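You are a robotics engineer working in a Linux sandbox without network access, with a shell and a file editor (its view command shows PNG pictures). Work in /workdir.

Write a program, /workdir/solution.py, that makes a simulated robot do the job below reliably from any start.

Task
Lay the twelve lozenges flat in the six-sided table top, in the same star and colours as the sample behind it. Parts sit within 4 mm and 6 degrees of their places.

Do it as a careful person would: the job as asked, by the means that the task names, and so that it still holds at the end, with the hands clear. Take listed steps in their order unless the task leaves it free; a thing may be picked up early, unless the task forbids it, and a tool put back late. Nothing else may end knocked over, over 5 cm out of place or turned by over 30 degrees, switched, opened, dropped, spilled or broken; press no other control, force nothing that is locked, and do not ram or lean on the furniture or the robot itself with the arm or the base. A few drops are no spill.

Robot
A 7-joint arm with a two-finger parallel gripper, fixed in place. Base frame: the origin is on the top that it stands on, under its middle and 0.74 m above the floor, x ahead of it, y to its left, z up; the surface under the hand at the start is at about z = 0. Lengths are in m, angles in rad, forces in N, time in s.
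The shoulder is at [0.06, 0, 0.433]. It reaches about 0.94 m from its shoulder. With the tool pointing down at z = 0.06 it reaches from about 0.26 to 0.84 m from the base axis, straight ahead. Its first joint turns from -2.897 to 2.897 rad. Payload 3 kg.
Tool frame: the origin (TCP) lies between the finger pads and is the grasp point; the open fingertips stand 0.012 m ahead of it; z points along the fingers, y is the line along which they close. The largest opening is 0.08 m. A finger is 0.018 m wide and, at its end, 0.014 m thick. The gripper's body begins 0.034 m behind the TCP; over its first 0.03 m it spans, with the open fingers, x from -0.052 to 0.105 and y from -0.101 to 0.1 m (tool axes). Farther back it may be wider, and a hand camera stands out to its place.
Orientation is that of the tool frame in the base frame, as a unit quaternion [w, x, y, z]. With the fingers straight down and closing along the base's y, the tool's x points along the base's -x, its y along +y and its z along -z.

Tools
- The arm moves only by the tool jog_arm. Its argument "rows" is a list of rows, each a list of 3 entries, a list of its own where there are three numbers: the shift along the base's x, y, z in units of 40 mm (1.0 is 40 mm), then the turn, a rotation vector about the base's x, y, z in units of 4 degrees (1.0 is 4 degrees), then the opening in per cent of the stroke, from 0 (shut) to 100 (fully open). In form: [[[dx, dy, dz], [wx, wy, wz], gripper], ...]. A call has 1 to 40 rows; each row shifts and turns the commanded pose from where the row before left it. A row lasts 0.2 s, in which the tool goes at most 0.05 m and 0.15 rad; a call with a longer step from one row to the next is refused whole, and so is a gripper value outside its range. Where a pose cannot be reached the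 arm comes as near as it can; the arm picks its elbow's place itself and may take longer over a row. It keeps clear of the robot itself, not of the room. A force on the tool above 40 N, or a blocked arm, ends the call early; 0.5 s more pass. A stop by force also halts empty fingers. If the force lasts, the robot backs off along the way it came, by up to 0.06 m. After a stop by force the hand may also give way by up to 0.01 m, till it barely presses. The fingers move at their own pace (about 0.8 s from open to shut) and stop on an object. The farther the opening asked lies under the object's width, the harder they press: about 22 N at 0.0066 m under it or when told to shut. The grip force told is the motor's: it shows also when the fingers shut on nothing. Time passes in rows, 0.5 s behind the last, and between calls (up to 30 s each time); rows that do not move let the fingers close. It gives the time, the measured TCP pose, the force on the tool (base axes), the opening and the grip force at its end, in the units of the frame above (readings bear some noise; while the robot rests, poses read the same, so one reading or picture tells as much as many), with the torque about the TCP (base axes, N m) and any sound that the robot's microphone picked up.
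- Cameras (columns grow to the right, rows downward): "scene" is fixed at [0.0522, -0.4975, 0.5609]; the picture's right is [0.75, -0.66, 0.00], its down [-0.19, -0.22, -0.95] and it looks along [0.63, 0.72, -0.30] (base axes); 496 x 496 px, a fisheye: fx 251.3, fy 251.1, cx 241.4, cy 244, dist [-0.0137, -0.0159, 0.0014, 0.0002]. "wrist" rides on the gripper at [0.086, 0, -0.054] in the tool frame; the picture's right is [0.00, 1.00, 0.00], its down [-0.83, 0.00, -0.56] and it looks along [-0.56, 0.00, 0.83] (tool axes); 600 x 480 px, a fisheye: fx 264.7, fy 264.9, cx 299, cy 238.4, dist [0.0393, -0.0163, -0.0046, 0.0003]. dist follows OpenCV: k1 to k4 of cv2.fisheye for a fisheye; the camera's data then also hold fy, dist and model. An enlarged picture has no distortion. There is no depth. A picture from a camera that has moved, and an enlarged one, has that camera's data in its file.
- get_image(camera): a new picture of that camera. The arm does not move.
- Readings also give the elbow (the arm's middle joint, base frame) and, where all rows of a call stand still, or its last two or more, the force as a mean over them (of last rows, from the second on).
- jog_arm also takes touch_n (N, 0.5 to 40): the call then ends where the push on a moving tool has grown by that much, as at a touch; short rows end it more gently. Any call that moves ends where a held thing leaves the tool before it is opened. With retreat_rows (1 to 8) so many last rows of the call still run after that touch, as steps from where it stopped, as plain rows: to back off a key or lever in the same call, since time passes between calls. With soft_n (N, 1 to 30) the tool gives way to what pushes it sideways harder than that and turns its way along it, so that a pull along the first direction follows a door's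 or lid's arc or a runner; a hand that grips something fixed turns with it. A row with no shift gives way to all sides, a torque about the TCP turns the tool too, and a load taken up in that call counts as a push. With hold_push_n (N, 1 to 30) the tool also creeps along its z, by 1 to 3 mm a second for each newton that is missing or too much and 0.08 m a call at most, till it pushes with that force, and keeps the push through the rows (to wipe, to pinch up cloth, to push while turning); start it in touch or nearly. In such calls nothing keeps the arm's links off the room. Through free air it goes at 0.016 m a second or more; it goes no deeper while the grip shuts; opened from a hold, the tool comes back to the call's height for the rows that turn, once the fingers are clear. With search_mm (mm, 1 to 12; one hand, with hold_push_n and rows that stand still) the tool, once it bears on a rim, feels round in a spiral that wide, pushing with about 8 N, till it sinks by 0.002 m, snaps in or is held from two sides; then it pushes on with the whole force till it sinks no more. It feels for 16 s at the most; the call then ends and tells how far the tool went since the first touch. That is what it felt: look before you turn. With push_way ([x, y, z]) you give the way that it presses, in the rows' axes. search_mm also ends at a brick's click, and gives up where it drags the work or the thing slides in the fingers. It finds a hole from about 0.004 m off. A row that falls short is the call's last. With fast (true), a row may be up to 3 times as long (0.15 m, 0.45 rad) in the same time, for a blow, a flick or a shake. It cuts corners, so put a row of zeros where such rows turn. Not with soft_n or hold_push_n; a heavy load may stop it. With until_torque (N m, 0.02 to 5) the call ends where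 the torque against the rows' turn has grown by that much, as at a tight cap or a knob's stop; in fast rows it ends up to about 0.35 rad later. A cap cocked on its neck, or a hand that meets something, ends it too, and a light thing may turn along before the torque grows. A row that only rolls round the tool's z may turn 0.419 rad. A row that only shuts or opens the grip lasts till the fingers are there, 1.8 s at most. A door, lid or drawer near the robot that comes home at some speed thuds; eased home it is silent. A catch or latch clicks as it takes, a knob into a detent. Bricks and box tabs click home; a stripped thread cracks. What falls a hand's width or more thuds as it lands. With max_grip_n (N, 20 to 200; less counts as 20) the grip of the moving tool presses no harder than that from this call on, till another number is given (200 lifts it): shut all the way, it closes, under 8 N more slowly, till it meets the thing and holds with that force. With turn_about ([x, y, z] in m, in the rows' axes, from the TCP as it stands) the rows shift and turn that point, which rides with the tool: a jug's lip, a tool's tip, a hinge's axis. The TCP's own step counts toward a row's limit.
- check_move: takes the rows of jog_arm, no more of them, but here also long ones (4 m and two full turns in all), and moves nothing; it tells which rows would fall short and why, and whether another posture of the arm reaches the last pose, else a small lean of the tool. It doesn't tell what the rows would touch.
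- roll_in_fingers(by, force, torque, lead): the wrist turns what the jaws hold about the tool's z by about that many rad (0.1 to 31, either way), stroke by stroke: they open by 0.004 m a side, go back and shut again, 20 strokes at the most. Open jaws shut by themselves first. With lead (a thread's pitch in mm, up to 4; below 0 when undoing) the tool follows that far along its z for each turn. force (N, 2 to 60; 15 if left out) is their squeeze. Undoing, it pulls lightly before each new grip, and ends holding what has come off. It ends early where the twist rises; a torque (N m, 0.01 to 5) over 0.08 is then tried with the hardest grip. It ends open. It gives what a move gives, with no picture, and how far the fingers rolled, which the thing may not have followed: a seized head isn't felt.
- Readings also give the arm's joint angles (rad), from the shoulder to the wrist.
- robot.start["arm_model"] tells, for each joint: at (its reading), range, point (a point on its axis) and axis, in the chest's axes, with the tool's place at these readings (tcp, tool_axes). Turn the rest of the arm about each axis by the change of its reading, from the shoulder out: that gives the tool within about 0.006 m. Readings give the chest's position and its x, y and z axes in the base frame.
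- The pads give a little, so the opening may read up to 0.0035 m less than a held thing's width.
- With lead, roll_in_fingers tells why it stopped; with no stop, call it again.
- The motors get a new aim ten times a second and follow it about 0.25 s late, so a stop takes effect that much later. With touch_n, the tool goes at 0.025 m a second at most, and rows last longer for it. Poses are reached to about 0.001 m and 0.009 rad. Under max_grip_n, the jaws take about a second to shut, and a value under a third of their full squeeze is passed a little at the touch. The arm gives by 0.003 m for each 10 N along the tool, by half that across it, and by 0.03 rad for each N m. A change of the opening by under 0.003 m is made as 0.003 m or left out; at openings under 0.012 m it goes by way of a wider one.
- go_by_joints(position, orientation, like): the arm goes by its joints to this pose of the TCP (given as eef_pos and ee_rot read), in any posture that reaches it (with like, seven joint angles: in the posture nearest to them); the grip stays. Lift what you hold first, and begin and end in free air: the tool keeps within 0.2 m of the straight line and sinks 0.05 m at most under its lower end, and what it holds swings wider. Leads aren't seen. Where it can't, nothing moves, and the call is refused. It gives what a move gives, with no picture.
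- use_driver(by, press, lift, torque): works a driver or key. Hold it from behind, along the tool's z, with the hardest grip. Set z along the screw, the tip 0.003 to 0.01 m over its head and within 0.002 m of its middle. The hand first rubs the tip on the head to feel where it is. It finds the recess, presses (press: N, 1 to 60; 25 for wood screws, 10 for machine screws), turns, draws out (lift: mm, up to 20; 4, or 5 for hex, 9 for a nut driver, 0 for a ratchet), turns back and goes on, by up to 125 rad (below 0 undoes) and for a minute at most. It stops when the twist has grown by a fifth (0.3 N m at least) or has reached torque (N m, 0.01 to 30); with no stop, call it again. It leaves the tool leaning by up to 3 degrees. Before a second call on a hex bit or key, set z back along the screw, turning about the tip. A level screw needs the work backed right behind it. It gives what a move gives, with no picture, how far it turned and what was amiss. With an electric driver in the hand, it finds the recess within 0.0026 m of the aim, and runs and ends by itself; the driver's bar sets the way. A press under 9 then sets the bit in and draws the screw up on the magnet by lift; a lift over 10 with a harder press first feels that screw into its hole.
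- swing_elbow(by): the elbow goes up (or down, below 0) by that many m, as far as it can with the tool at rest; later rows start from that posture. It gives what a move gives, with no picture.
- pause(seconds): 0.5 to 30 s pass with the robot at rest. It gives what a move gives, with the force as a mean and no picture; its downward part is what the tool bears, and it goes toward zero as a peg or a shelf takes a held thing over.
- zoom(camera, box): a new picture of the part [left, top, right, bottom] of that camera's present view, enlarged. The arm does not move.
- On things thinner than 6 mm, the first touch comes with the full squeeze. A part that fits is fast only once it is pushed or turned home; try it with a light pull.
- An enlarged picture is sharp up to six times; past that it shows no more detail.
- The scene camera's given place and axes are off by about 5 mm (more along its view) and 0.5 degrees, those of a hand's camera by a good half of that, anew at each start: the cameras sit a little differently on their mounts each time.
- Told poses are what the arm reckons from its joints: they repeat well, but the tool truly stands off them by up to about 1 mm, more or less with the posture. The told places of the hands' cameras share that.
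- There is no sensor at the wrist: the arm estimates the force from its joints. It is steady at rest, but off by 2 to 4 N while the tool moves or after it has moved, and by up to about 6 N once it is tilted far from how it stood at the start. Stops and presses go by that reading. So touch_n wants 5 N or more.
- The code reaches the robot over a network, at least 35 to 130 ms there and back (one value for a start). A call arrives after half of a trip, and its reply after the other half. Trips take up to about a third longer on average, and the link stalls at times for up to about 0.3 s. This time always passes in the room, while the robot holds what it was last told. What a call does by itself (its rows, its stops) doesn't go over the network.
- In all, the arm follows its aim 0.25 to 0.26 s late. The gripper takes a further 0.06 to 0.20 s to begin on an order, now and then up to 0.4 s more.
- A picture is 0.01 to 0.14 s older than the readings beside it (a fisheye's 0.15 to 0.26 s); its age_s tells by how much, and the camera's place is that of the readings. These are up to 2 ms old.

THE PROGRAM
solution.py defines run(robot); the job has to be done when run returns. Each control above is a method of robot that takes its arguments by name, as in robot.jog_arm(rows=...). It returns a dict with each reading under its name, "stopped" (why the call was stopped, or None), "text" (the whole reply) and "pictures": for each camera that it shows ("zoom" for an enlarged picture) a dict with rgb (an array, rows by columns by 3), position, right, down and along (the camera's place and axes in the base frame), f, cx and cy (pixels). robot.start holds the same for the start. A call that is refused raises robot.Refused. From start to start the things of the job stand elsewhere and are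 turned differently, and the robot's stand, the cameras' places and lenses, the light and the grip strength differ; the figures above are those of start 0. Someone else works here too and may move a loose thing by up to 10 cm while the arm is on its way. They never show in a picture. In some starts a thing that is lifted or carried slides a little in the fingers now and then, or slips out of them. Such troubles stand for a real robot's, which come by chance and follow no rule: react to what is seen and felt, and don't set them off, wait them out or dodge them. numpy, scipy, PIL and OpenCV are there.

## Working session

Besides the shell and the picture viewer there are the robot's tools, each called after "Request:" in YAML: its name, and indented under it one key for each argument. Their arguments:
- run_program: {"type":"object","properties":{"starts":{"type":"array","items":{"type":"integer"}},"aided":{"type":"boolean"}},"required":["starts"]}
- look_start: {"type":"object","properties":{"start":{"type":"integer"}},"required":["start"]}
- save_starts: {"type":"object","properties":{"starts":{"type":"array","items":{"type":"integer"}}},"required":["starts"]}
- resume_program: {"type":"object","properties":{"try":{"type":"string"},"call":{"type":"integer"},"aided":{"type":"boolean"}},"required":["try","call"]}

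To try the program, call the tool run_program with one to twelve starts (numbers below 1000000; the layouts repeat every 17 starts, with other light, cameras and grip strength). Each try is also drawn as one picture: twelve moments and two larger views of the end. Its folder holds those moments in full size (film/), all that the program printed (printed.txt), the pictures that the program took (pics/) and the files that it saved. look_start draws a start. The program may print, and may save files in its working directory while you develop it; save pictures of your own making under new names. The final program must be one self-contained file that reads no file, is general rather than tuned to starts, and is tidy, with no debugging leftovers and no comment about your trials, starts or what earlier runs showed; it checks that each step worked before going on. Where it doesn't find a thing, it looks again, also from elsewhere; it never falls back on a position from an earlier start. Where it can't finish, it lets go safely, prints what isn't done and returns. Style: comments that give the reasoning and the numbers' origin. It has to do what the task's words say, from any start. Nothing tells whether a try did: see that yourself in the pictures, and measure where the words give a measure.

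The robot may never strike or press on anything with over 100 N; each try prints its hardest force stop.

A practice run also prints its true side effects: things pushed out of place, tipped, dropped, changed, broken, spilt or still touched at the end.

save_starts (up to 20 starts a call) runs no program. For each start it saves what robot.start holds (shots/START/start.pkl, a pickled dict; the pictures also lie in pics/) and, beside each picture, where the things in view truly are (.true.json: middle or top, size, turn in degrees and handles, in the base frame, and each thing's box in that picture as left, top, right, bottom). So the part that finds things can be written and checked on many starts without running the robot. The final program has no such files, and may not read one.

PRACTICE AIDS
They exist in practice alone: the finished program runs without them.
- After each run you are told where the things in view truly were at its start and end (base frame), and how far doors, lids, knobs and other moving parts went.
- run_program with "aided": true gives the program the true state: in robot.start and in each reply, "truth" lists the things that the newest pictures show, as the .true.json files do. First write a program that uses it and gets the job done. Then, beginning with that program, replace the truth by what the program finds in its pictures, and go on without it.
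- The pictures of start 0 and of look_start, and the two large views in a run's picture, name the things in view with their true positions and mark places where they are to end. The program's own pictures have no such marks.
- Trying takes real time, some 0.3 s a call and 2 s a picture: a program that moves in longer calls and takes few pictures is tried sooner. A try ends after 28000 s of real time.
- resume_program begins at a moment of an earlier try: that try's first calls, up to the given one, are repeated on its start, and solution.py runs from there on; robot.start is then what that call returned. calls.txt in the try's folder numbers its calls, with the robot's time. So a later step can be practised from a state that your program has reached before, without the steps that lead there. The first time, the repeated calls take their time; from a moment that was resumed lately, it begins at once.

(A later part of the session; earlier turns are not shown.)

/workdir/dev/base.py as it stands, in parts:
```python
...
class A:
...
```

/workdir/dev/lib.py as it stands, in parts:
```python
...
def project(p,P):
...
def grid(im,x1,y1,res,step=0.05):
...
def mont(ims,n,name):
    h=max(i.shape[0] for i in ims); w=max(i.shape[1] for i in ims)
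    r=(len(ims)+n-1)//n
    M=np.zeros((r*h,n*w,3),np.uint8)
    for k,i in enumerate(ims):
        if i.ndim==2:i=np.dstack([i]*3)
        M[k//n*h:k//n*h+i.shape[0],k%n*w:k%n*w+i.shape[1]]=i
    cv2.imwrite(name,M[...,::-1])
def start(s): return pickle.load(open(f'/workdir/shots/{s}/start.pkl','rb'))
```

```bash
cd /workdir/runs/003_start2; ls . pics | head -80; cut -c1-420 printed.txt; head -20 calls.txt | cut -c1-200
```

```text
.:
calls.txt
film
film.png
log.pkl
pics
printed.txt
solution.py

pics:
000_scene.json
000_scene.png
000_wrist.json
000_wrist.png
002_wrist.json
002_wrist.png
005_wrist.json
005_wrist.png
006_zoom.json
006_zoom.png
007_zoom.json
007_zoom.png
008_zoom.json
008_zoom.png
009_zoom.json
009_zoom.png
012_wrist.json
012_wrist.png
014_wrist.json
014_wrist.png
017_wrist.json
017_wrist.png
021_wrist.json
021_wrist.png
023_wrist.json
023_wrist.png
025_wrist.json
025_wrist.png
027_wrist.json
027_wrist.png
030_wrist.json
030_wrist.png
031_zoom.json
031_zoom.png
032_zoom.json
032_zoom.png
033_zoom.json
033_zoom.png
034_zoom.json
034_zoom.png
['Refused', 'start']
[{'name': 'maple lozenge', 'centre': [0.143, 0.381, 0.009], 'size': [0.106, 0.061, 0.017], 'yaw': -74.0, 'tilt': 0, 'foot_top_z': [0.0, 0.017]}, {'name': 'maple lozenge', 'centre': [0.35, 0.0, 0.009], 'size': [0.106, 0.061, 0.017], 'yaw': -25.0, 'tilt': 0, 'foot_top_z': [0.0, 0.017]}, {'name': 'maple lozenge', 'centre': [0.519, 0.663, 0.009], 'size': [0.106, 0.061, 0.017], 'yaw': -119.0, 'tilt': 0, 'foot_top_z': [0.0
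go [0.36 0.25 0.2 ] err [ 0.  -0.6  0.6] [0. 0. 0.] None [-0.7, -0.3, -1.7] 0.08 0.1 1.6 [] 0.4
clock: 1.6
eef_pos: [0.36, 0.2494, 0.2006]
ee_rot: [0.0, 0.0, 1.0, 0.0]
contact_force: [-0.7, -0.3, -1.7]
torque: [0.06, -0.21, -0.12]
width: 0.08
finger_force: 0.1
joint angles: [0.787, 0.054, -0.091, 2.758, 0.017, 0.33, 0.681]
elbow: [0.1349, 0.065, 0.7439]
joints allow a turn about the tool's z of: [1.396, -4.363]
chest position: [0.0001, -0.0, 0.433]
chest axes: [[1.0, 0.0, 0.0], [0.0, 1.0, 0.0], [0.0, 0.0, 1.0]]
dict_keys(['stopped', 'text', 'clock', 'eef_pos', 'ee_rot', 'contact_force', 'torque', 'width', 'finger_force', 'joint angles', 'elbow', "joints allow a turn about the tool's z of", 'chest position', 'chest axes', 'truth', 'pictures'])
go [0.36 0.25 0.2 ] err [-0.6  1.  -0.6] [0. 0. 0.] None [-1.0, -0.7, -1.6] 0.08 0.1 2.6 [] 0.3
go [0.4  0.25 0.1 ] err [ 0.6 -0.1 -0.2] [ 0.    0.   -0.11] None [-1.2, -1.7, 0.7] 0.08 0.1 3.9 [] 0.3
{'position': array([0.3138, 0.2485, 0.1549]), 'right': array([ 1.6e-03,  1.0e+00, -4.0e-04]), 'down': array([ 0.8268, -0.0011,  0.5626]), 'along': array([ 0.5626, -0.0013, -0.8268]), 'f': 245.1, 'cx': 297.2, 'cy': 340.4, 'age_s': 0.171, 'rgb': (600, 600, 3)}
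{'position': array([0.3138, 0.2485, 0.1549]), 'right': array([ 1.6e-03,  1.0e+00, -3.0e-04]), 'down': array([ 0.8267, -0.0011,  0.5627]), 'along': array([ 0.5627, -0.0012, -0.8267]), 'f': 1307.6, 'cx': -173.9, 'cy': -64.6, 'age_s': 0.174, 'rgb': (600, 600, 3)}
{'position': array([0.3138, 0.2485, 0.1549]), 'right': array([ 1.5e-03,  1.0e+00, -3.0e-04]), 'down': array([ 0.8266, -0.0011,  0.5627]), 'along': array([ 0.5627, -0.0012, -0.8266]), 'f': 676.2, 'cx': -439.5, 'cy': 561.1, 'age_s': 0.167, 'rgb': (600, 600, 3)}
{'position': array([0.3138, 0.2485, 0.1549]), 'right': array([ 1.5e-03,  1.0e+00, -3.0e-04]), 'down': array([ 0.8266, -0.0011,  0.5628]), 'along': array([ 0.5628, -0.0012, -0.8266]), 'f': 577.5, 'cx': -163.3, 'cy': 940.2, 'age_s': 0.17, 'rgb': (600, 600, 3)}
go [0.37  0.276 0.15 ] err [-0.1  -0.68  0.  ] [ 0.11 -0.2   0.26] None [-0.1, 0.4, -0.8] 0.08 0.0 6.8 [] 0.7
go [0.34  0.276 0.15 ] err [0.3  0.72 1.  ] [-0.26  0.02 -0.  ] None [1.3, 0.2, -1.2] 0.08 0.0 9.4 [] 0.7
go [0.325 0.25  0.15 ] err [-0.2 -0.4  0.1] [-0.   -0.11  0.  ] None [0.5, -0.4, -0.9] 0.08 0.0 12.0 [] 0.7
go [0.35 0.1  0.15] err [-0.9 -0.3 -0.3] [ 0.16 -0.17 -0.08] None [1.8, 1.1, -1.1] 0.08 0.0 15.4 [] 0.9
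go [0.35 0.   0.15] err [ 0.7  0.5 -0.1] [ 0.34 -0.11 -0.46] None [0.1, 0.8, -2.1] 0.08 0.1 18.8 [] 0.8
{'name': 'maple lozenge', 'centre': [0.35, 0.0, 0.009], 'size': [0.106, 0.061, 0.017], 'yaw': -25.0, 'tilt': 0, 'foot_top_z': [0.0, 0.017]}
go [0.35 0.   0.06] err [ 0.1 -0.5 -0.1] [-0.12  0.22  0.16] None [0.7, -0.8, -0.5] 0.08 0.1 20.2 [] 0.4
go [0.35  0.    0.022] err [-0.6 -0.1  0.2] [-0.12  0.22  0.16] None [0.9, -0.9, -0.6] 0.08 0.1 21.4 [] 0.3
go [0.35  0.    0.022] err [0.2 1.  0.4] [-0.09 -0.46 -0.3 ] None [0.2, -1.4, -1.2] 0.0521 34.2 23.2 [] 0.7
clock: 23.2
eef_pos: [0.3502, 0.001, 0.0224]
ee_rot: [0.004, -0.041, 0.999, -0.001]
contact_force: [0.2, -1.4, -1.2]
mean force: [-0.04, -1.6, -0.54]
torque: [0.25, -0.08, -0.32]
width: 0.0521
finger_force: 34.2
joint angles: [-0.054, 0.726, 0.08, 2.806, 0.14, -0.401, -0.206]
elbow: [0.3311, -0.0079, 0.6149]
joints allow a turn about the tool's z of: [3.142, -4.538]
chest position: [0.0001, -0.0, 0.433]
chest axes: [[1.0, 0.0, 0.0], [0.0, 1.0, 0.0], [0.0, 0.0, 1.0]]
go [0.35 0.   0.08] err [-0.1 -0.3 -0.9] [-0.12  0.11  0.16] None [-0.2, 0.0, -1.3] 0.0521 33.1 24.6 [] 0.6
go [0.35  0.    0.028] err [ 0.1 -0.1  0.5] [ 0.23 -0.1   0.04] None [-0.8, -1.7, -1.5] 0.0521 34.1 26.3 [] 0.6
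go [0.35  0.    0.015] err [ 0.6 -0.3  7.6] [ 0.24 -0.22  0.04] stopped in row 5: the force on the tool changed by as much as was asked; the commanded pose now lies on the row's line, as far along as the tool got [0.2, 0.1, 0.4] 0.0521 33.7 27.9 [] 0.7
clock: 27.9
eef_pos: [0.3506, -0.0003, 0.0226]
ee_rot: [0.002, -0.044, 0.999, 0.002]
contact_force: [0.2, 0.1, 0.4]
torque: [-0.05, 0.05, -0.27]
width: 0.0521
finger_force: 33.7
joint angles: [-0.063, 0.723, 0.077, 2.806, 0.126, -0.393, -0.209]
elbow: [0.3309, -0.0099, 0.6161]
joints allow a turn about the tool's z of: [3.142, -4.538]
chest position: [0.0001, -0.0, 0.433]
chest axes: [[1.0, 0.0, 0.0], [0.0, 1.0, 0.0], [0.0, 0.0, 1.0]]
stopped in row 5: the force on the tool changed by as much as was asked; the commanded pose now lies on the row's line, as far along as the tool got
go [ 3.506e-01 -3.000e-04  2.260e-02] err [-0.2 -0.1 -0.3] [-0.23  0.1   0.16] None [0.5, -0.6, -0.1] 0.08 0.0 29.7 [] 0.5
go [0.35 0.   0.2 ] err [ -0.1   0.2 -39.8] [-0.23 -0.01  0.16] None [0.6, -0.7, -0.8] 0.08 0.0 31.3 [] 0.7
{'stopped': None, 'text': 'would fall short: row 1, 2 (row 1: joint 4 at its end (1 is at the shoulder); short by 0.106 m and 0.07 rad; no clear posture reaches the last pose from here)', 'would fall short': 'row 1, 2 (row 1: joint 4 at its end (1 is at the shoulder); short by 0.106 m and 0.07 rad; no clear posture reaches the last pose from here)', 'truth': [{'name': 'maple lozenge', 'centre': [0.143, 0.381, 0.009],
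{'stopped': None, 'text': 'would fall short: row 1, 2 (row 1: joint 4 at its end (1 is at the shoulder); short by 0.106 m and 1.03 rad; no clear posture reaches the last pose from here)', 'would fall short': 'row 1, 2 (row 1: joint 4 at its end (1 is at the shoulder); short by 0.106 m and 1.03 rad; no clear posture reaches the last pose from here)', 'truth': [{'name': 'maple lozenge', 'centre': [0.143, 0.381, 0.009],
{'stopped': None, 'text': 'would fall short: row 2 (row 2: the arm is stretched; short by 0.145 m and 0.0 rad; no clear posture reaches the last pose from here)', 'would fall short': 'row 2 (row 2: the arm is stretched; short by 0.145 m and 0.0 rad; no clear posture reaches the last pose from here)', 'truth': [{'name': 'maple lozenge', 'centre': [0.143, 0.381, 0.009], 'size': [0.106, 0.061, 0.017], 'yaw': -74.0, 'til
1 1.6 s jog_arm
2 1.6 s get_image
3 2.6 s jog_arm
4 3.9 s jog_arm
5 4.0 s get_image
6 4.0 s zoom
7 4.1 s zoom
8 4.2 s zoom
9 4.2 s zoom
10 6.8 s jog_arm
11 6.8 s get_image
12 9.4 s jog_arm
13 9.5 s get_image
14 12.0 s jog_arm
15 12.1 s get_image
16 15.4 s jog_arm
17 18.8 s jog_arm
18 18.8 s get_image
19 20.2 s jog_arm
20 20.2 s get_image
```

```bash
cd /workdir/dev; python3 -c "
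from lib import *
L=pickle.load(open('../runs/003_start2/log.pkl','rb'))
ims=[list(r['pictures'].values())[0]['rgb'] for t,r in L]
print([t for t,r in L])
mont(ims[:6],3,'/tmp/v/a.png');mont(ims[10:],3,'/tmp/v/b.png')
"
```

```text
['tray0', 'tray1', 'z_all', 'z_corner', 'z_corner', 'z_corner', 'tray60', 'tray120', 'tray180', 'loz', 'loz1', 'loz2', 'loz3', 'loz4', 'held', 'held2', 'held3', 'held3']
```

View /tmp/v/a.png

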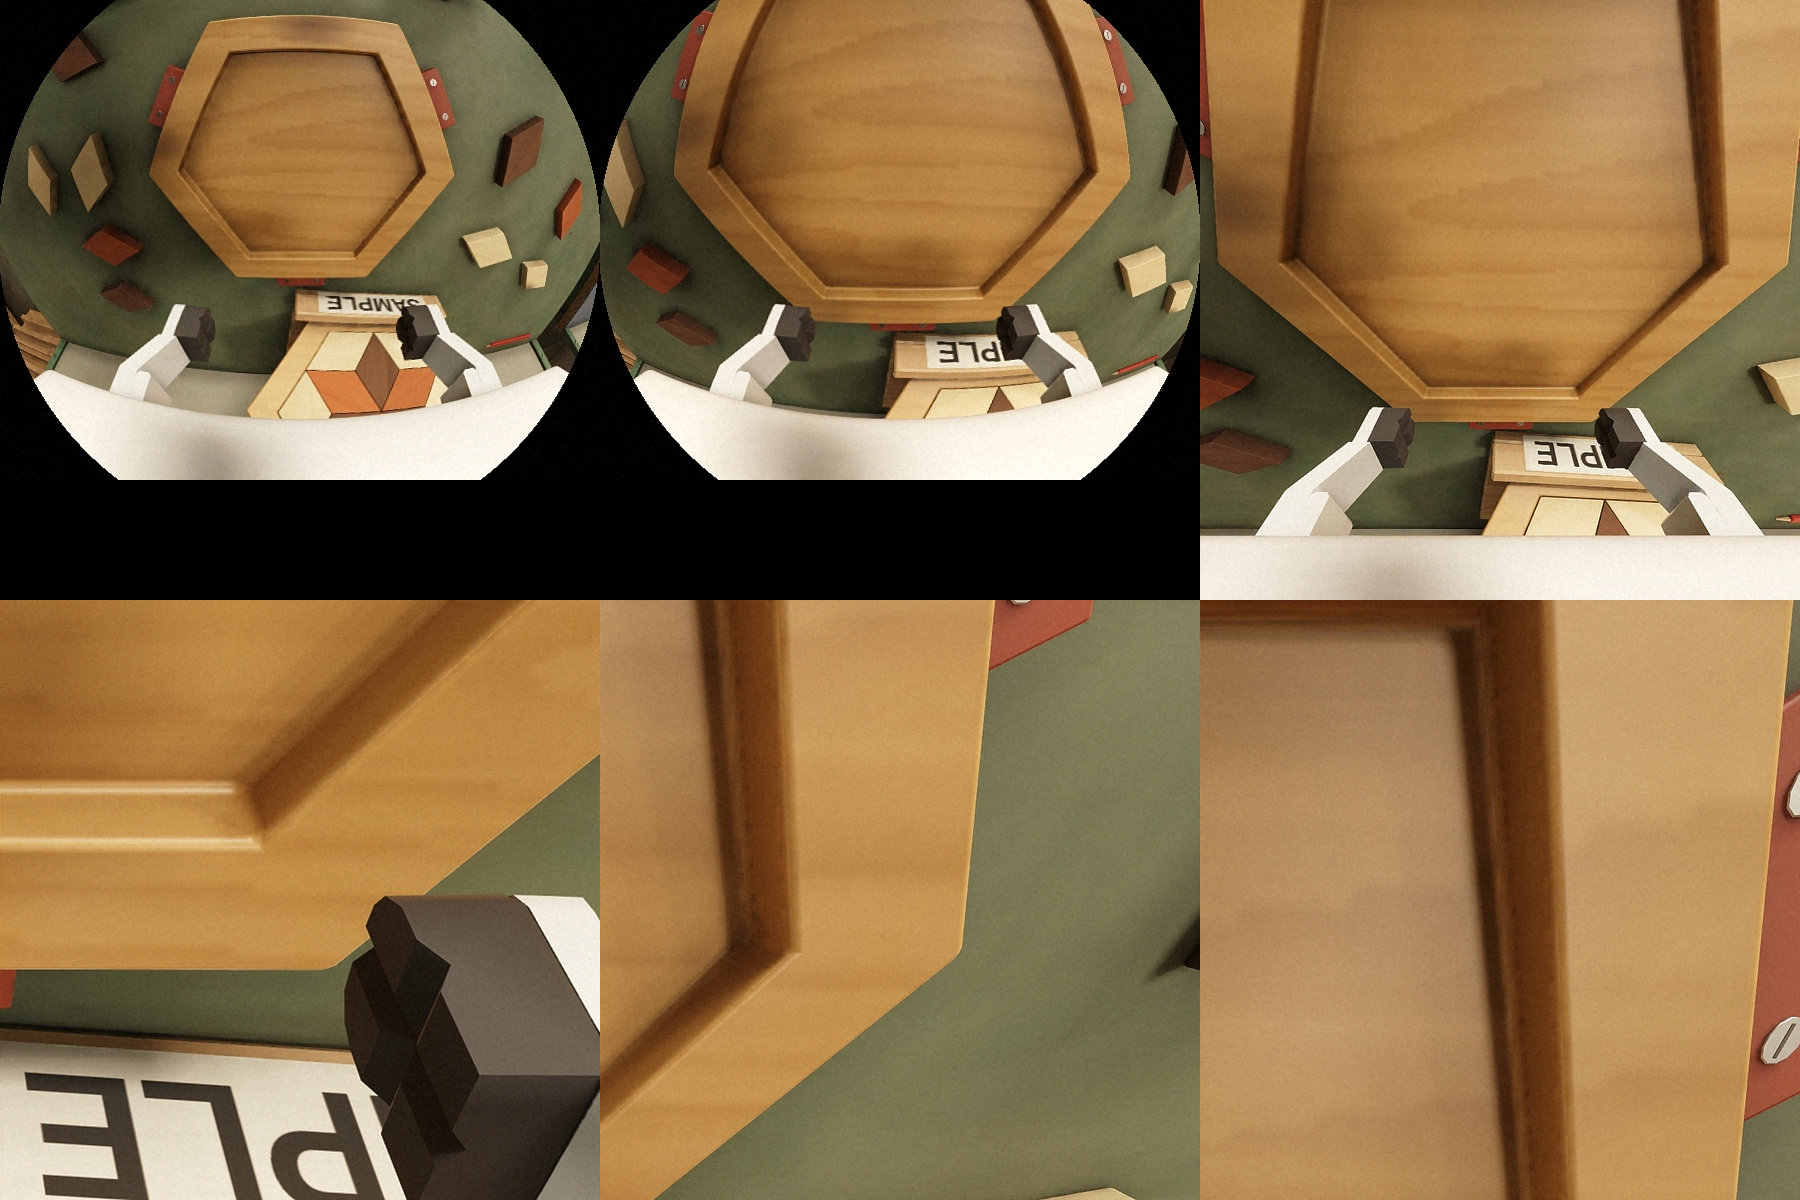

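View /tmp/v/b.png

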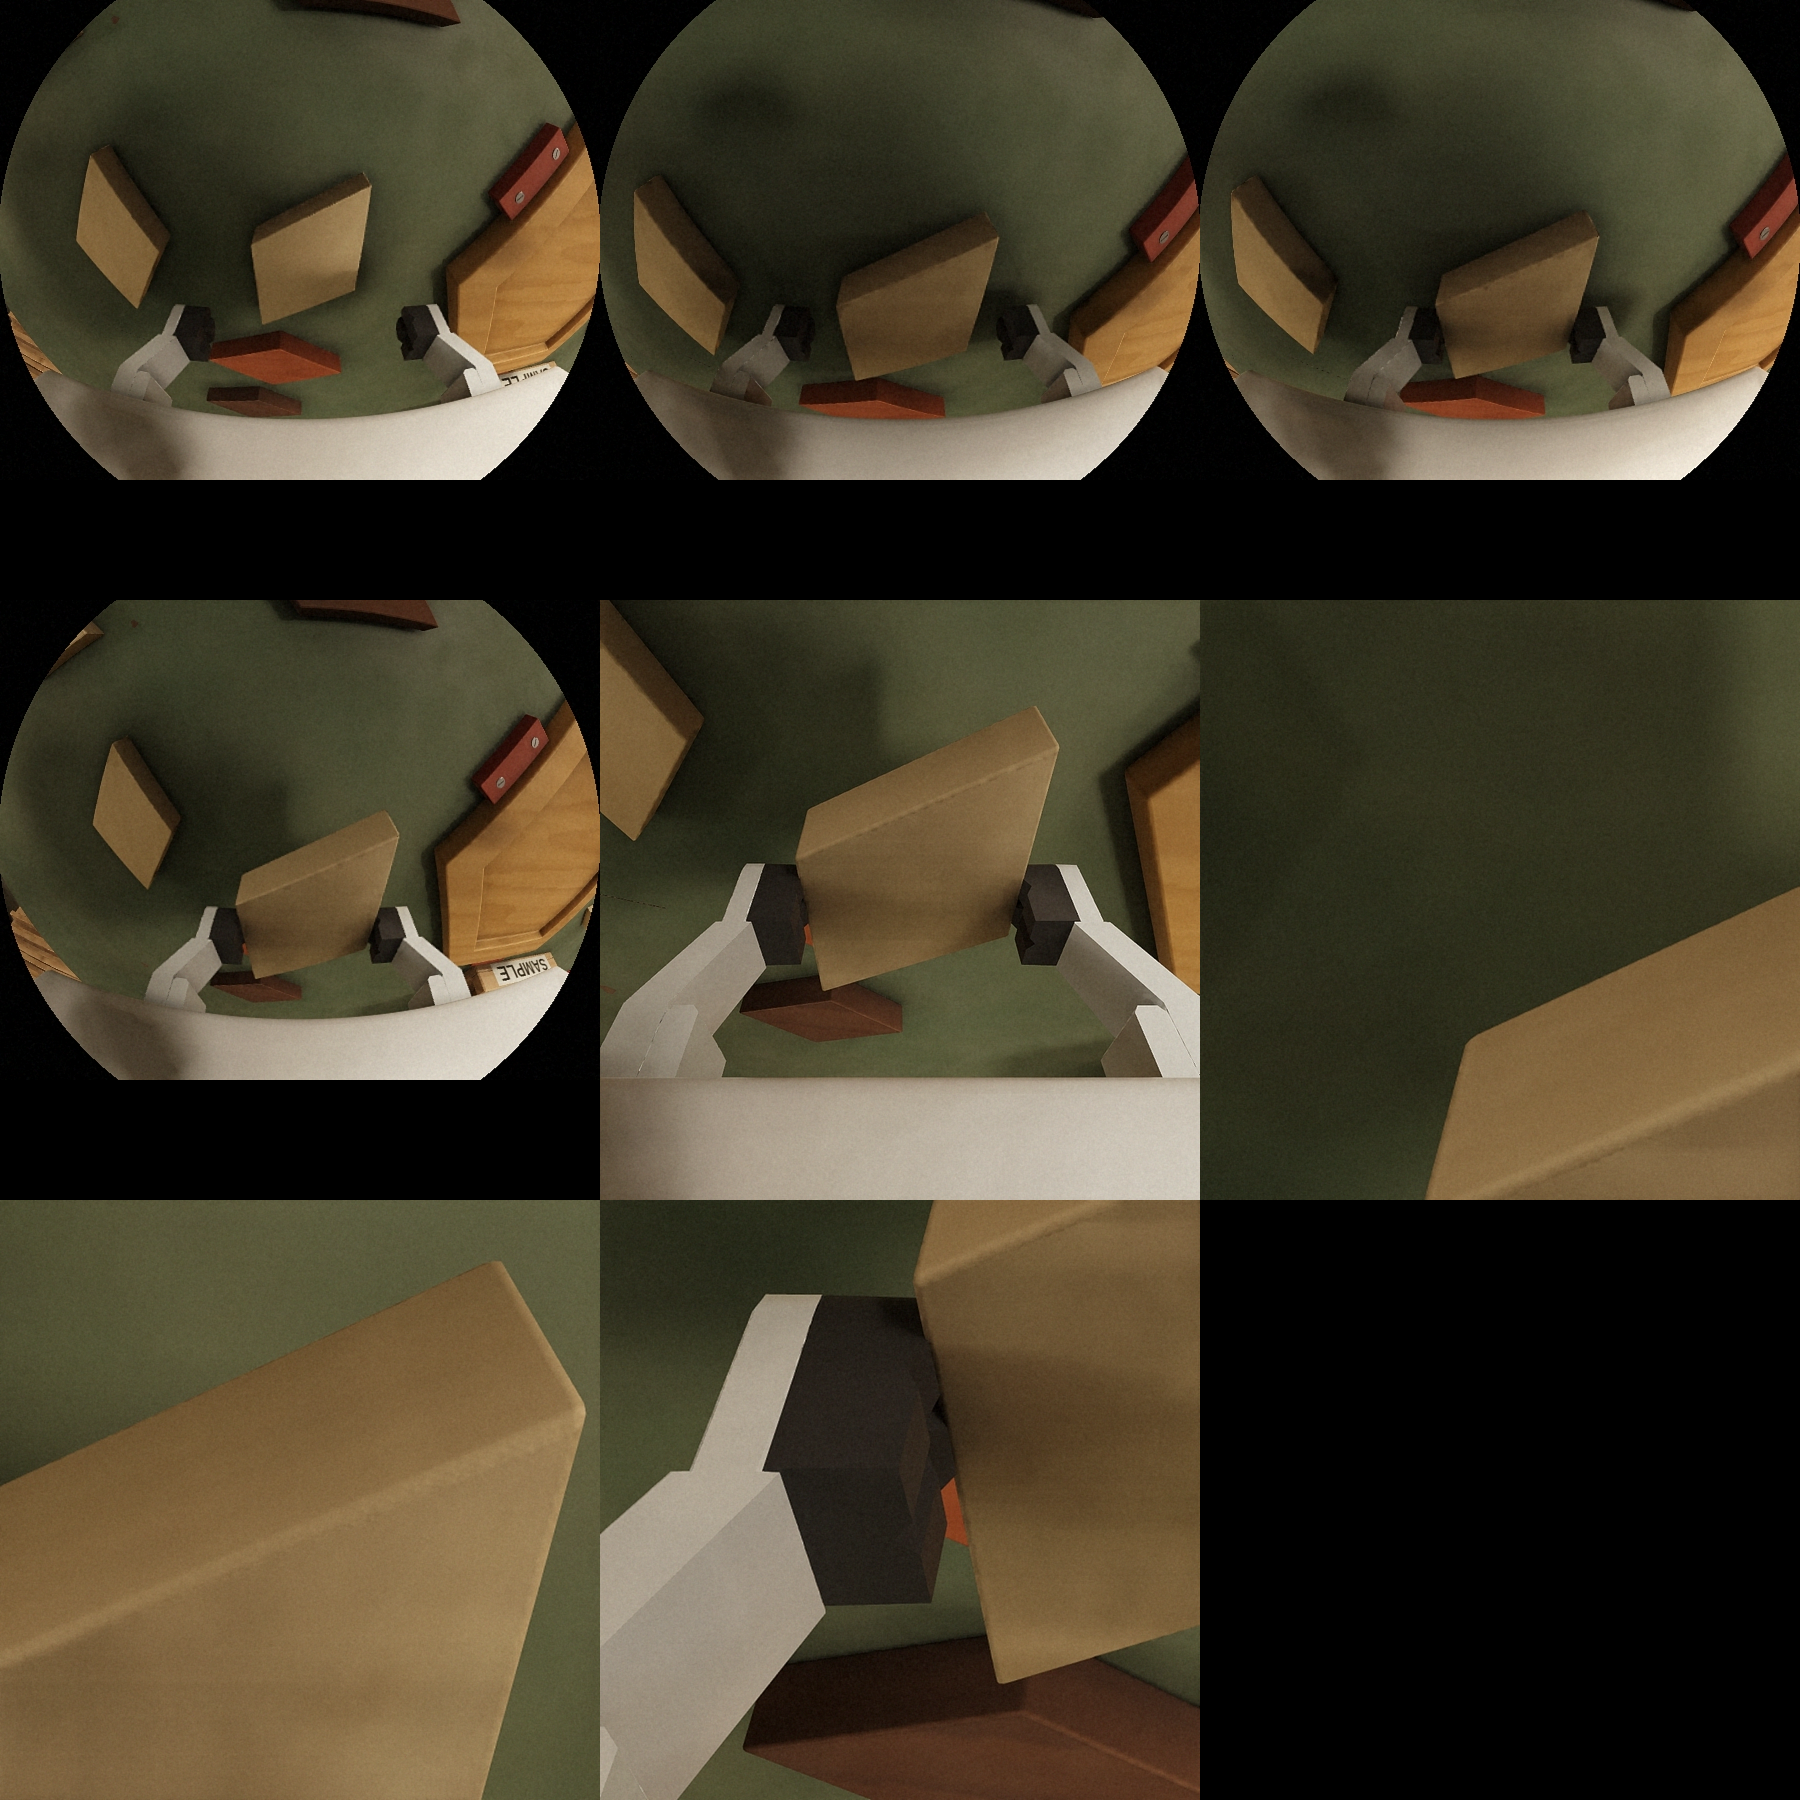

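```bash
cd /workdir/dev; cat > cal0.py <<'E'
from lib import *
from scipy.spatial.transform import Rotation as Rot
from scipy.optimize import least_squares
from scipy.ndimage import map_coordinates, gaussian_filter1d
import sys
L=pickle.load(open('../runs/003_start2/log.pkl','rb'))
pics=[list(r['pictures'].values())[0] for t,r in L]
def corr(p,c):
    R=np.stack([p['right'],p['down'],p['along']],1)
    u,_,v=np.linalg.svd(R);R=u@v
    R2=R@Rot.from_rotvec(c[3:6]).as_matrix()
    return dict(p,position=p['position']+R@c[:3],right=R2[:,0],down=R2[:,1],along=R2[:,2])
def hexpts(t,ap,z,s):
    # side k, param s in -1..1
    out=[];nn=[]
    for k in range(6):
        a=t[2]+k*np.pi/3;n=np.array([np.cos(a),np.sin(a),0]);d=np.array([-n[1],n[0],0])
        out.append(np.array([t[0],t[1],z])+ap*n+np.outer(s,d)*ap/np.sqrt(3));nn.append(np.tile(n,(len(s),1)))
    return np.vstack(out),np.vstack(nn)
s=np.linspace(-.9,.9,25)
x=np.r_[np.zeros(6),0.355,0.25,0,0.1386]
use=[0,1,2,3,4,5,6,7,8]
for it,rng in enumerate([0.008,0.004,0.002,0.002]):
    obs=[]
    for i in use:
        p=corr(pics[i],x);P,N=hexpts(x[6:9],x[9],0.02,s)
        im=p['rgb'].astype(float)
        f=im[...,0]-im[...,1]
        ts=np.linspace(-rng,rng,81)
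        uv=project(p,P[:,None]+ts[None,:,None]*N[:,None])
        pr=map_coordinates(f,[uv[...,1],uv[...,0]],order=1,cval=np.nan)
        g=-gaussian_filter1d(pr,3,axis=1,order=1)
        ok=np.isfinite(g).all(1)&(pr[:,:10].mean(1)>20)&(abs(pr[:,-10:].mean(1))<12)
        g=np.nan_to_num(g);w=np.clip(g-0.4*g.max(1,keepdims=True),0,None)
        t=(w*ts).sum(1)/(w.sum(1)+1e-9)
        e=project(p,P+t[:,None]*N)
        T=np.cross([0,0,1],N);d=project(p,P+1e-3*T)-project(p,P);n=np.stack([-d[:,1],d[:,0]],1);n/=np.linalg.norm(n,axis=1,keepdims=True)+1e-12
        sc=abs(((project(p,P+1e-3*N)-project(p,P))*n).sum(1))
        obs.append((i,ok,e,n,sc))
    def res(x,sep=False):
        P,N=hexpts(x[6:9],x[9],0.02,s)
        r=[(((project(corr(pics[i],x),P)-e)*n).sum(1)/sc)[ok] for i,ok,e,n,sc in obs]
        return r if sep else np.concatenate(r)
    r=least_squares(res,x,loss='soft_l1',f_scale=0.2,x_scale=1e-3);x=r.x
    print(np.round(x*1000,2),[ (len(q),round(float(np.median(abs(q))),3)) for q in res(x,True)])
np.save('/tmp/v/cal.npy',x)
# profiles across the rim
import matplotlib; matplotlib.use('Agg'); import matplotlib.pyplot as plt
fig,ax=plt.subplots(5,1,figsize=(12,12))
for a,(i,k,sr) in zip(ax,[(3,0,(.3,.8)),(4,1,(.5,.9)),(4,2,(-.9,-.6)),(5,2,(.3,.8)),(5,3,(-.9,-.7))]):
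    p=corr(pics[i],x);ap=np.linspace(0.09,0.145,551)
    an=x[8]+k*np.pi/3;n=np.array([np.cos(an),np.sin(an),0]);d=np.array([-n[1],n[0],0])
    P=np.array([x[6],x[7],0.02])+ap[:,None,None]*n+np.linspace(*sr,20)[None,:,None]*d*0.06
    uv=project(p,P)
    for c,col in enumerate('rgb'):
        a.plot(ap*1000,np.nanmean(map_coordinates(p['rgb'][...,c].astype(float),[uv[...,1],uv[...,0]],order=1,cval=np.nan),1),col)
    a.set_xticks(range(90,146,2));a.grid();a.set_title('cam n %.1f h %.1f'%((p['position']-[x[6],x[7],0])@n*1000,p['position'][2]*1000))
plt.tight_layout();plt.savefig('/tmp/v/a.png')
ims=[]
for i in (13,14):
    p=corr(pics[i],x);print(L[i][1]['eef_pos'],L[i][1]['ee_rot'])
E
python3 cal0.py 2>&1 | grep -v Warn
```

```text
  return _methods._mean(a, axis=axis, dtype=dtype,
  ret = ret.dtype.type(ret / rcount)
[ -4.59   1.09  -2.47  -1.57  12.01 -11.81 355.05 248.73   8.52 138.17] [(119, 0.13), (80, 0.163), (61, 0.098), (13, 0.354), (18, 0.083), (0, nan), (101, 0.198), (94, 0.22), (101, 0.133)]
[ -4.44   1.1   -2.44  -1.4   11.44 -12.21 355.06 248.66   8.86 138.1 ] [(119, 0.203), (81, 0.129), (72, 0.123), (14, 0.353), (19, 0.137), (2, 0.011), (101, 0.17), (90, 0.22), (101, 0.134)]
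[ -4.45   1.06  -2.39  -1.51  11.42 -12.15 355.05 248.68   8.89 138.05] [(108, 0.161), (77, 0.118), (73, 0.111), (14, 0.38), (19, 0.104), (2, 0.035), (100, 0.136), (90, 0.183), (101, 0.105)]
[ -4.44   1.04  -2.39  -1.58  11.3  -11.94 355.04 248.68   8.67 138.05] [(105, 0.157), (77, 0.116), (73, 0.103), (14, 0.381), (19, 0.102), (2, 0.039), (100, 0.131), (90, 0.184), (101, 0.107)]
Traceback (most recent call last):
  File "/workdir/dev/cal0.py", line 48, in <module>
    import matplotlib; matplotlib.use('Agg'); import matplotlib.pyplot as plt
    ^^^^^^^^^^^^^^^^^
ModuleNotFoundError: No module named 'matplotlib'
```

View /tmp/v/a.png

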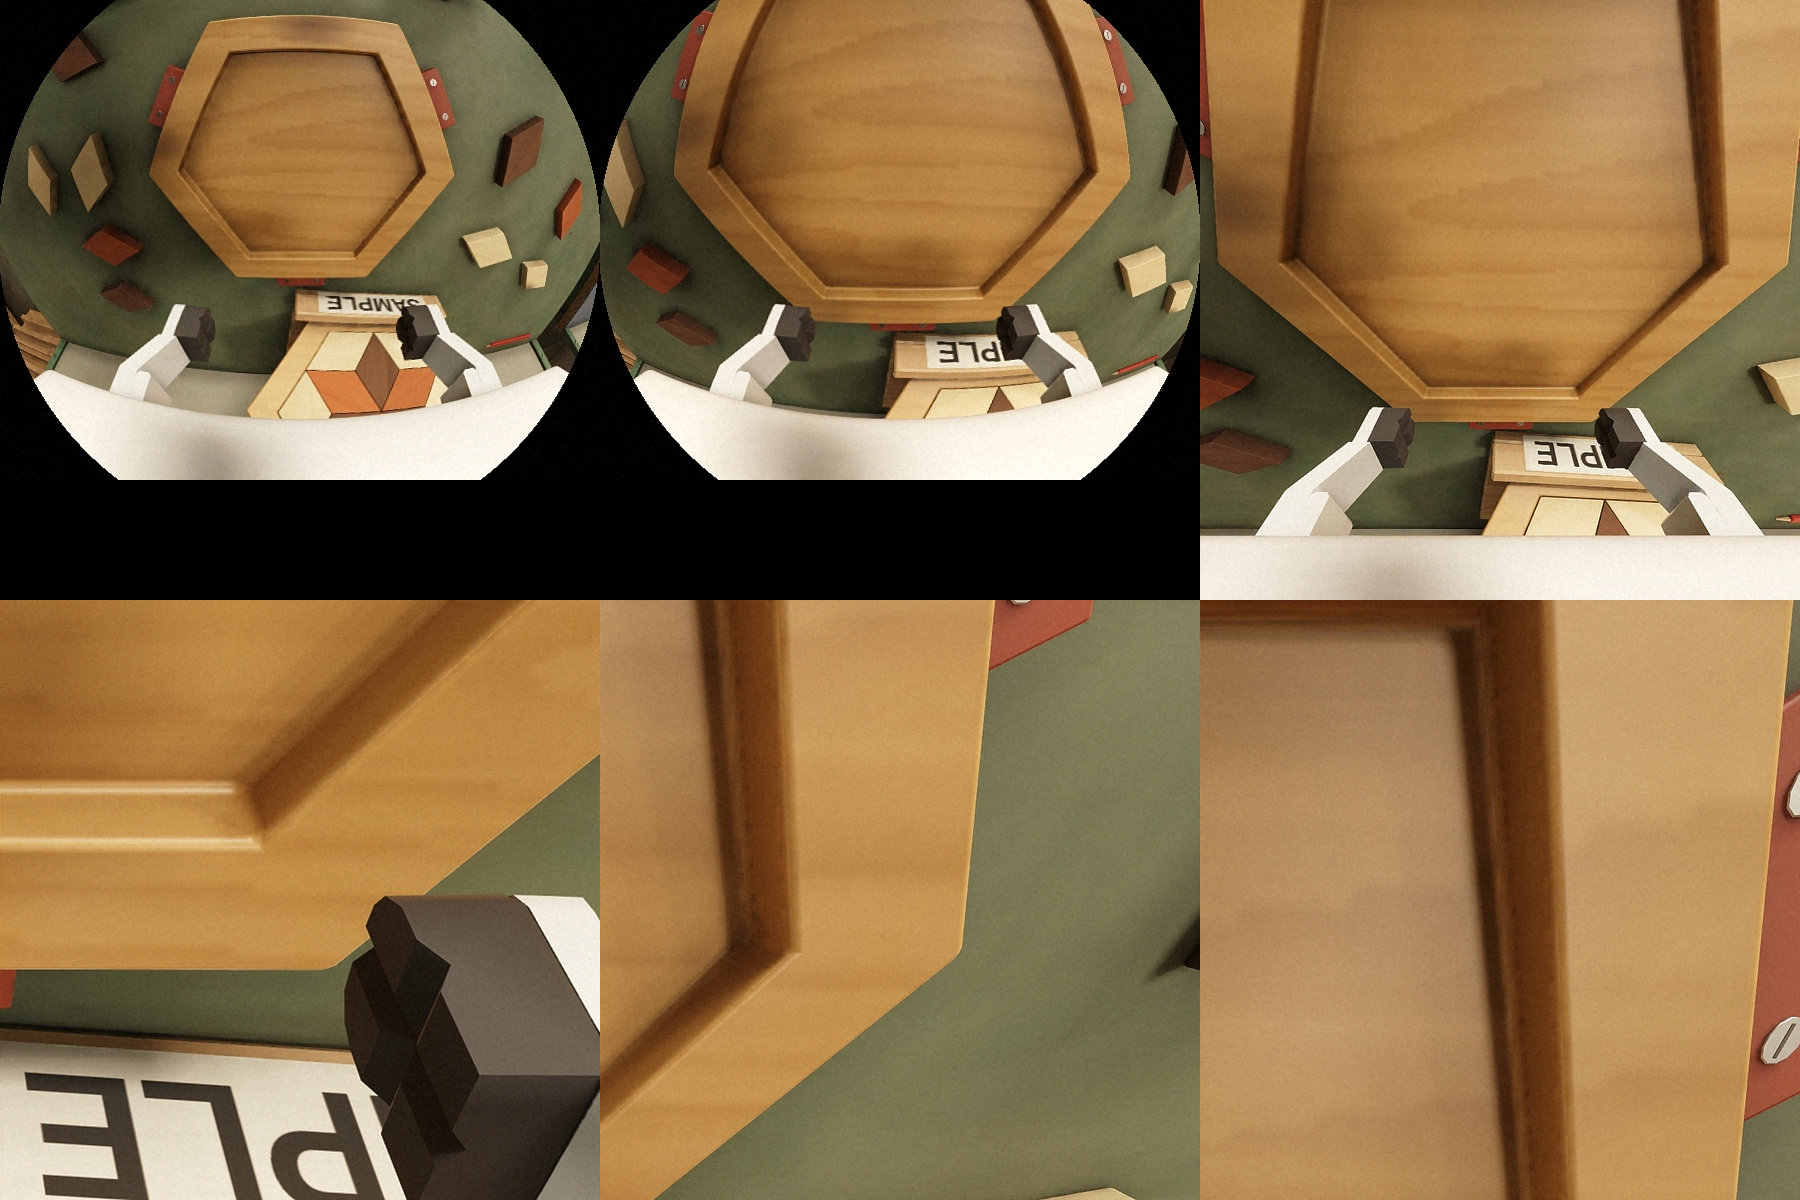

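```bash
cd /workdir/dev; python3 - <<'E'
s=open('cal0.py').read()
s=s[:s.index('# profiles')]+'''
ims=[]
for (i,k,sr) in [(3,0,(.3,.8)),(4,1,(.5,.9)),(4,2,(-.9,-.6)),(5,2,(.3,.8)),(5,3,(-.9,-.7)),(3,1,(-.9,-.5))]:
  for i in ([i] if k<2 else [4,5]):
   for kk in ([k] if k<2 else [k-1]):
    p=corr(pics[i],x);ap=np.linspace(0.09,0.145,1101)
    an=x[8]+kk*np.pi/3;n=np.array([np.cos(an),np.sin(an),0]);d=np.array([-n[1],n[0],0])
    P=np.array([x[6],x[7],0.02])+ap[None,:,None]*n+np.linspace(-1,1,120)[:,None,None]*d*0.06
    uv=project(p,P).astype(np.float32)
    im=cv2.remap(p['rgb'],uv[...,0],uv[...,1],cv2.INTER_CUBIC)
    if im.mean()<10: continue
    for m in range(90,146,2):
        c=(m-90)*20;im[:12,c]=255;cv2.putText(im,str(m),(c-10,24),0,.35,(0,255,255))
    cv2.putText(im,'%d %d cam n %.1f h %.1f'%(i,kk,(p['position']-[x[6],x[7],0])@n*1000,p['position'][2]*1000),(10,110),0,.5,(0,255,255))
    ims.append(im)
mont(ims,1,'/tmp/v/a.png')
'''
open('cal0.py','w').write(s)
E
python3 cal0.py 2>&1 | tail -1
```

```text
[ -4.44   1.04  -2.39  -1.58  11.3  -11.94 355.04 248.68   8.67 138.05] [(105, 0.157), (77, 0.116), (73, 0.103), (14, 0.381), (19, 0.102), (2, 0.039), (100, 0.131), (90, 0.184), (101, 0.107)]
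```

View /tmp/v/a.png

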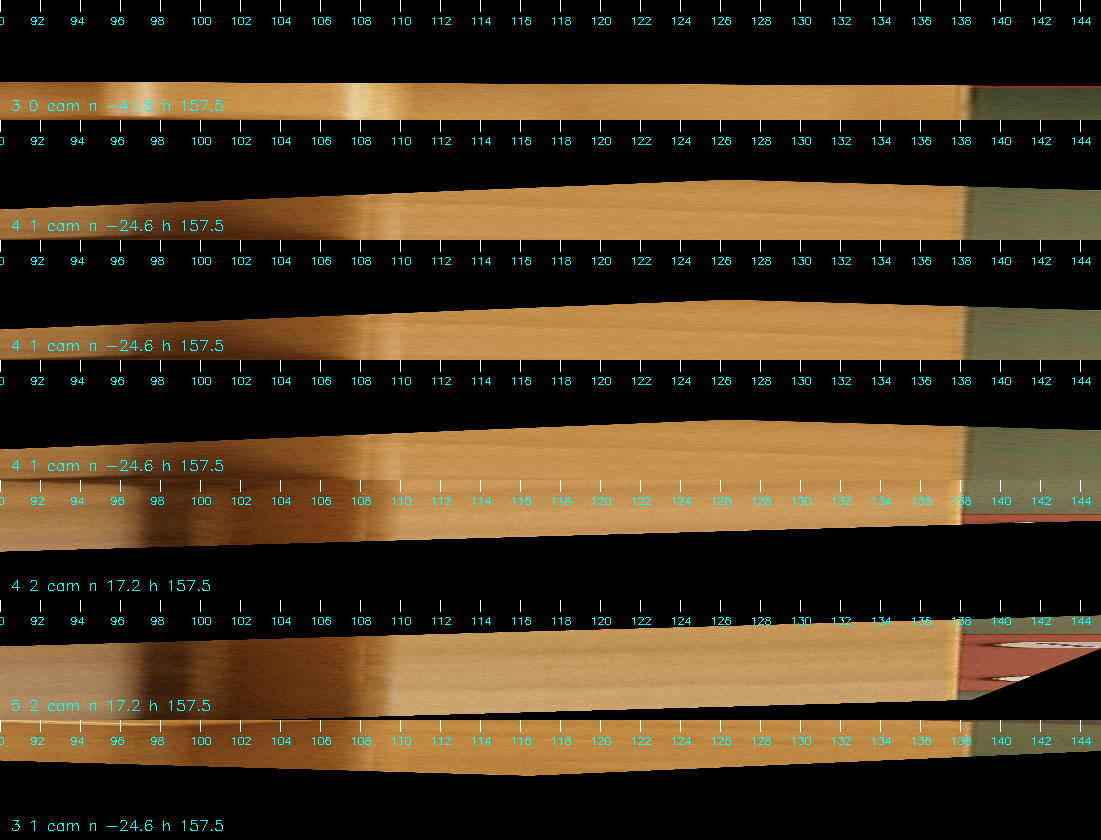

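```bash
cd /workdir/dev; cat > kin.py <<'E'
from lib import *
from scipy.spatial.transform import Rotation as Rot
from scipy.optimize import least_squares
st=start(0);M=st['arm_model']
at=np.array(M['at']);rg=np.array(M['range']);pt=np.array(M['point'])+[0,0,0.433];ax=np.array(M['axis']);ax/=np.linalg.norm(ax,axis=1)[:,None]
def fk(q):
    R=np.eye(3);t=np.zeros(3);P=[];A=[]
    for i in range(7):
        P.append(R@pt[i]+t);A.append(R@ax[i])
        Ri=Rot.from_rotvec(ax[i]*(q[i]-at[i])).as_matrix()
        t=t+R@(pt[i]-Ri@pt[i]);R=R@Ri
    return R@(np.array(M['tcp'])+[0,0,0.433])+t,R@np.array(M['tool_axes']).T,np.array(P),np.array(A)
def down(yaw): return Rot.from_euler('z',yaw).as_matrix()@np.diag([-1.,1,-1])
def ik(p,R,q0):
    def f(q):
        a,b,_,_=fk(q);return np.r_[(a-p)*10,Rot.from_matrix(b@R.T).as_rotvec()*2,0.003*q[2]]
    r=least_squares(f,np.clip(q0,rg[:,0]+.03,rg[:,1]-.03),bounds=(rg[:,0]+.02,rg[:,1]-.02),max_nfev=40)
    return r.x,np.linalg.norm(r.fun[:6])
if __name__=='__main__':
    print(np.round(fk(np.zeros(7))[2],4),fk(np.zeros(7))[:2])
    for z in (0.022,0.04,0.07,0.1,0.13,0.16,0.2,0.25,0.3):
        ok=[r for r in np.arange(0.14,0.36,0.01) if ik(np.array([0.06+r,0,z]),down(0),[0,.7,0,2.8,0,-.3,0])[1]<2e-3]
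        ok2=[r for r in np.arange(0.7,0.84,0.01) if ik(np.array([0.06+r,0,z]),down(0),[0,1,0,.8,0,1.3,0])[1]<2e-3]
        print(z,round(min(ok),2),round(max(ok2),2))
    for t in (10,20,30,40):
      for z in (0.025,0.06,0.1):
        R=Rot.from_euler('y',t,degrees=True).as_matrix()@down(0)
        ok=[r for r in np.arange(0.04,0.3,0.01) if ik(np.array([0.06+r,0,z]),R,[0,.7,0,2.8,0,-.3,0])[1]<2e-3]
        R=Rot.from_euler('y',-t,degrees=True).as_matrix()@down(0)
        ok2=[r for r in np.arange(0.76,0.96,0.01) if ik(np.array([0.06+r,0,z]),R,[0,1,0,.8,0,1.3,0])[1]<2e-3]
        print(t,z,round(min(ok),2),round(max(ok2),2))
    for s in range(17):
        T={(t['name'],*t['centre']):t for t in json.load(open(f'../shots/{s}/pics/000_scene.true.json'))['things']}
        for t in T.values():
            x,y,_=t['centre'];r=np.hypot(x-.06,y);az=np.degrees(np.arctan2(y,x-.06))
            if 'loz' in t['name'] and (r<0.27 or r>0.72): print(s,t['name'],x,y,'r %.3f az %d'%(r,az),'tool x off radial',[int((t['yaw']+d-az+90)%180-90) for d in (30,-30)])
E
python3 kin.py; python3 -c "
from lib import *
ims=[]
for s in [2,3,7,10]:
    p=start(s)['pictures']['scene'];T={}
    for c in ('scene','wrist'):
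        T.update({t['name']:t for t in json.load(open(f'../shots/{s}/pics/000_{c}.true.json'))['things']})
    if 'sample' not in T: continue
    t=T['sample'];uv=project(p,t['centre']).astype(int)
    ims.append(cv2.resize(p['rgb'][max(0,uv[1]-80):uv[1]+80,uv[0]-70:uv[0]+70],None,fx=4,fy=4,interpolation=cv2.INTER_CUBIC))
mont(ims,4,'/tmp/v/a.png')
"
```

```text
[[ 0.06    0.      0.433 ]
 [ 0.06    0.      0.433 ]
 [ 0.06    0.      0.749 ]
 [ 0.1425 -0.      0.749 ]
 [ 0.0599 -0.      1.133 ]
 [ 0.0599 -0.      1.133 ]
 [-0.028   0.      1.24  ]] (array([-2.80262440e-02, -8.59032089e-06,  1.33999449e+00]), array([[ 1.00000164e+00, -2.16512124e-06,  6.13037197e-05],
       [ 2.20505794e-06,  1.00000164e+00,  6.77620240e-07],
       [-6.09438193e-05, -1.03748858e-06,  1.00000004e+00]]))
0.022 0.24 0.77
0.04 0.23 0.78
0.07 0.23 0.79
0.1 0.23 0.79
0.13 0.14 0.8
0.16 0.16 0.8
0.2 0.17 0.8
0.25 0.27 0.8
0.3 0.26 0.8
10 0.025 0.16 0.8
10 0.06 0.16 0.81
10 0.1 0.08 0.82
20 0.025 0.09 0.83
20 0.06 0.1 0.84
20 0.1 0.04 0.85
30 0.025 0.04 0.84
30 0.06 0.04 0.85
30 0.1 0.04 0.87
40 0.025 0.04 0.85
40 0.06 0.04 0.86
40 0.1 0.07 0.88
0 maple lozenge 0.806 0.12 r 0.756 az 9 tool x off radial [28, -31]
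0 walnut lozenge 0.178 -0.157 r 0.196 az -53 tool x off radial [-57, 62]
1 walnut lozenge 0.22 -0.186 r 0.245 az -49 tool x off radial [-15, -75]
2 maple lozenge 0.519 0.663 r 0.806 az 55 tool x off radial [35, -24]
2 maple lozenge 0.218 -0.172 r 0.234 az -47 tool x off radial [-27, -87]
2 walnut lozenge 0.204 -0.001 r 0.144 az 0 tool x off radial [-84, 35]
2 cherry lozenge 0.387 0.672 r 0.747 az 64 tool x off radial [-30, 89]
3 walnut lozenge 0.203 -0.2 r 0.246 az -54 tool x off radial [-3, -63]
4 walnut lozenge 0.225 -0.188 r 0.250 az -48 tool x off radial [15, -44]
5 maple lozenge 0.215 0.195 r 0.249 az 51 tool x off radial [-70, 49]
6 walnut lozenge 0.143 -0.172 r 0.191 az -64 tool x off radial [27, -32]
8 walnut lozenge 0.191 -0.163 r 0.209 az -51 tool x off radial [4, -55]
9 maple lozenge 0.213 0.195 r 0.248 az 51 tool x off radial [-60, 59]
9 walnut lozenge 0.129 -0.219 r 0.230 az -72 tool x off radial [9, -50]
10 maple lozenge 0.52 0.566 r 0.729 az 50 tool x off radial [46, -13]
10 walnut lozenge 0.193 -0.102 r 0.168 az -37 tool x off radial [-52, 67]
11 walnut lozenge 0.196 -0.149 r 0.202 az -47 tool x off radial [-15, -75]
12 walnut lozenge 0.191 -0.187 r 0.228 az -54 tool x off radial [-4, -64]
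13 walnut lozenge 0.227 -0.189 r 0.252 az -48 tool x off radial [-30, 89]
15 walnut lozenge 0.212 -0.187 r 0.241 az -50 tool x off radial [-20, -80]
16 walnut lozenge 0.21 -0.111 r 0.187 az -36 tool x off radial [-34, 85]
```

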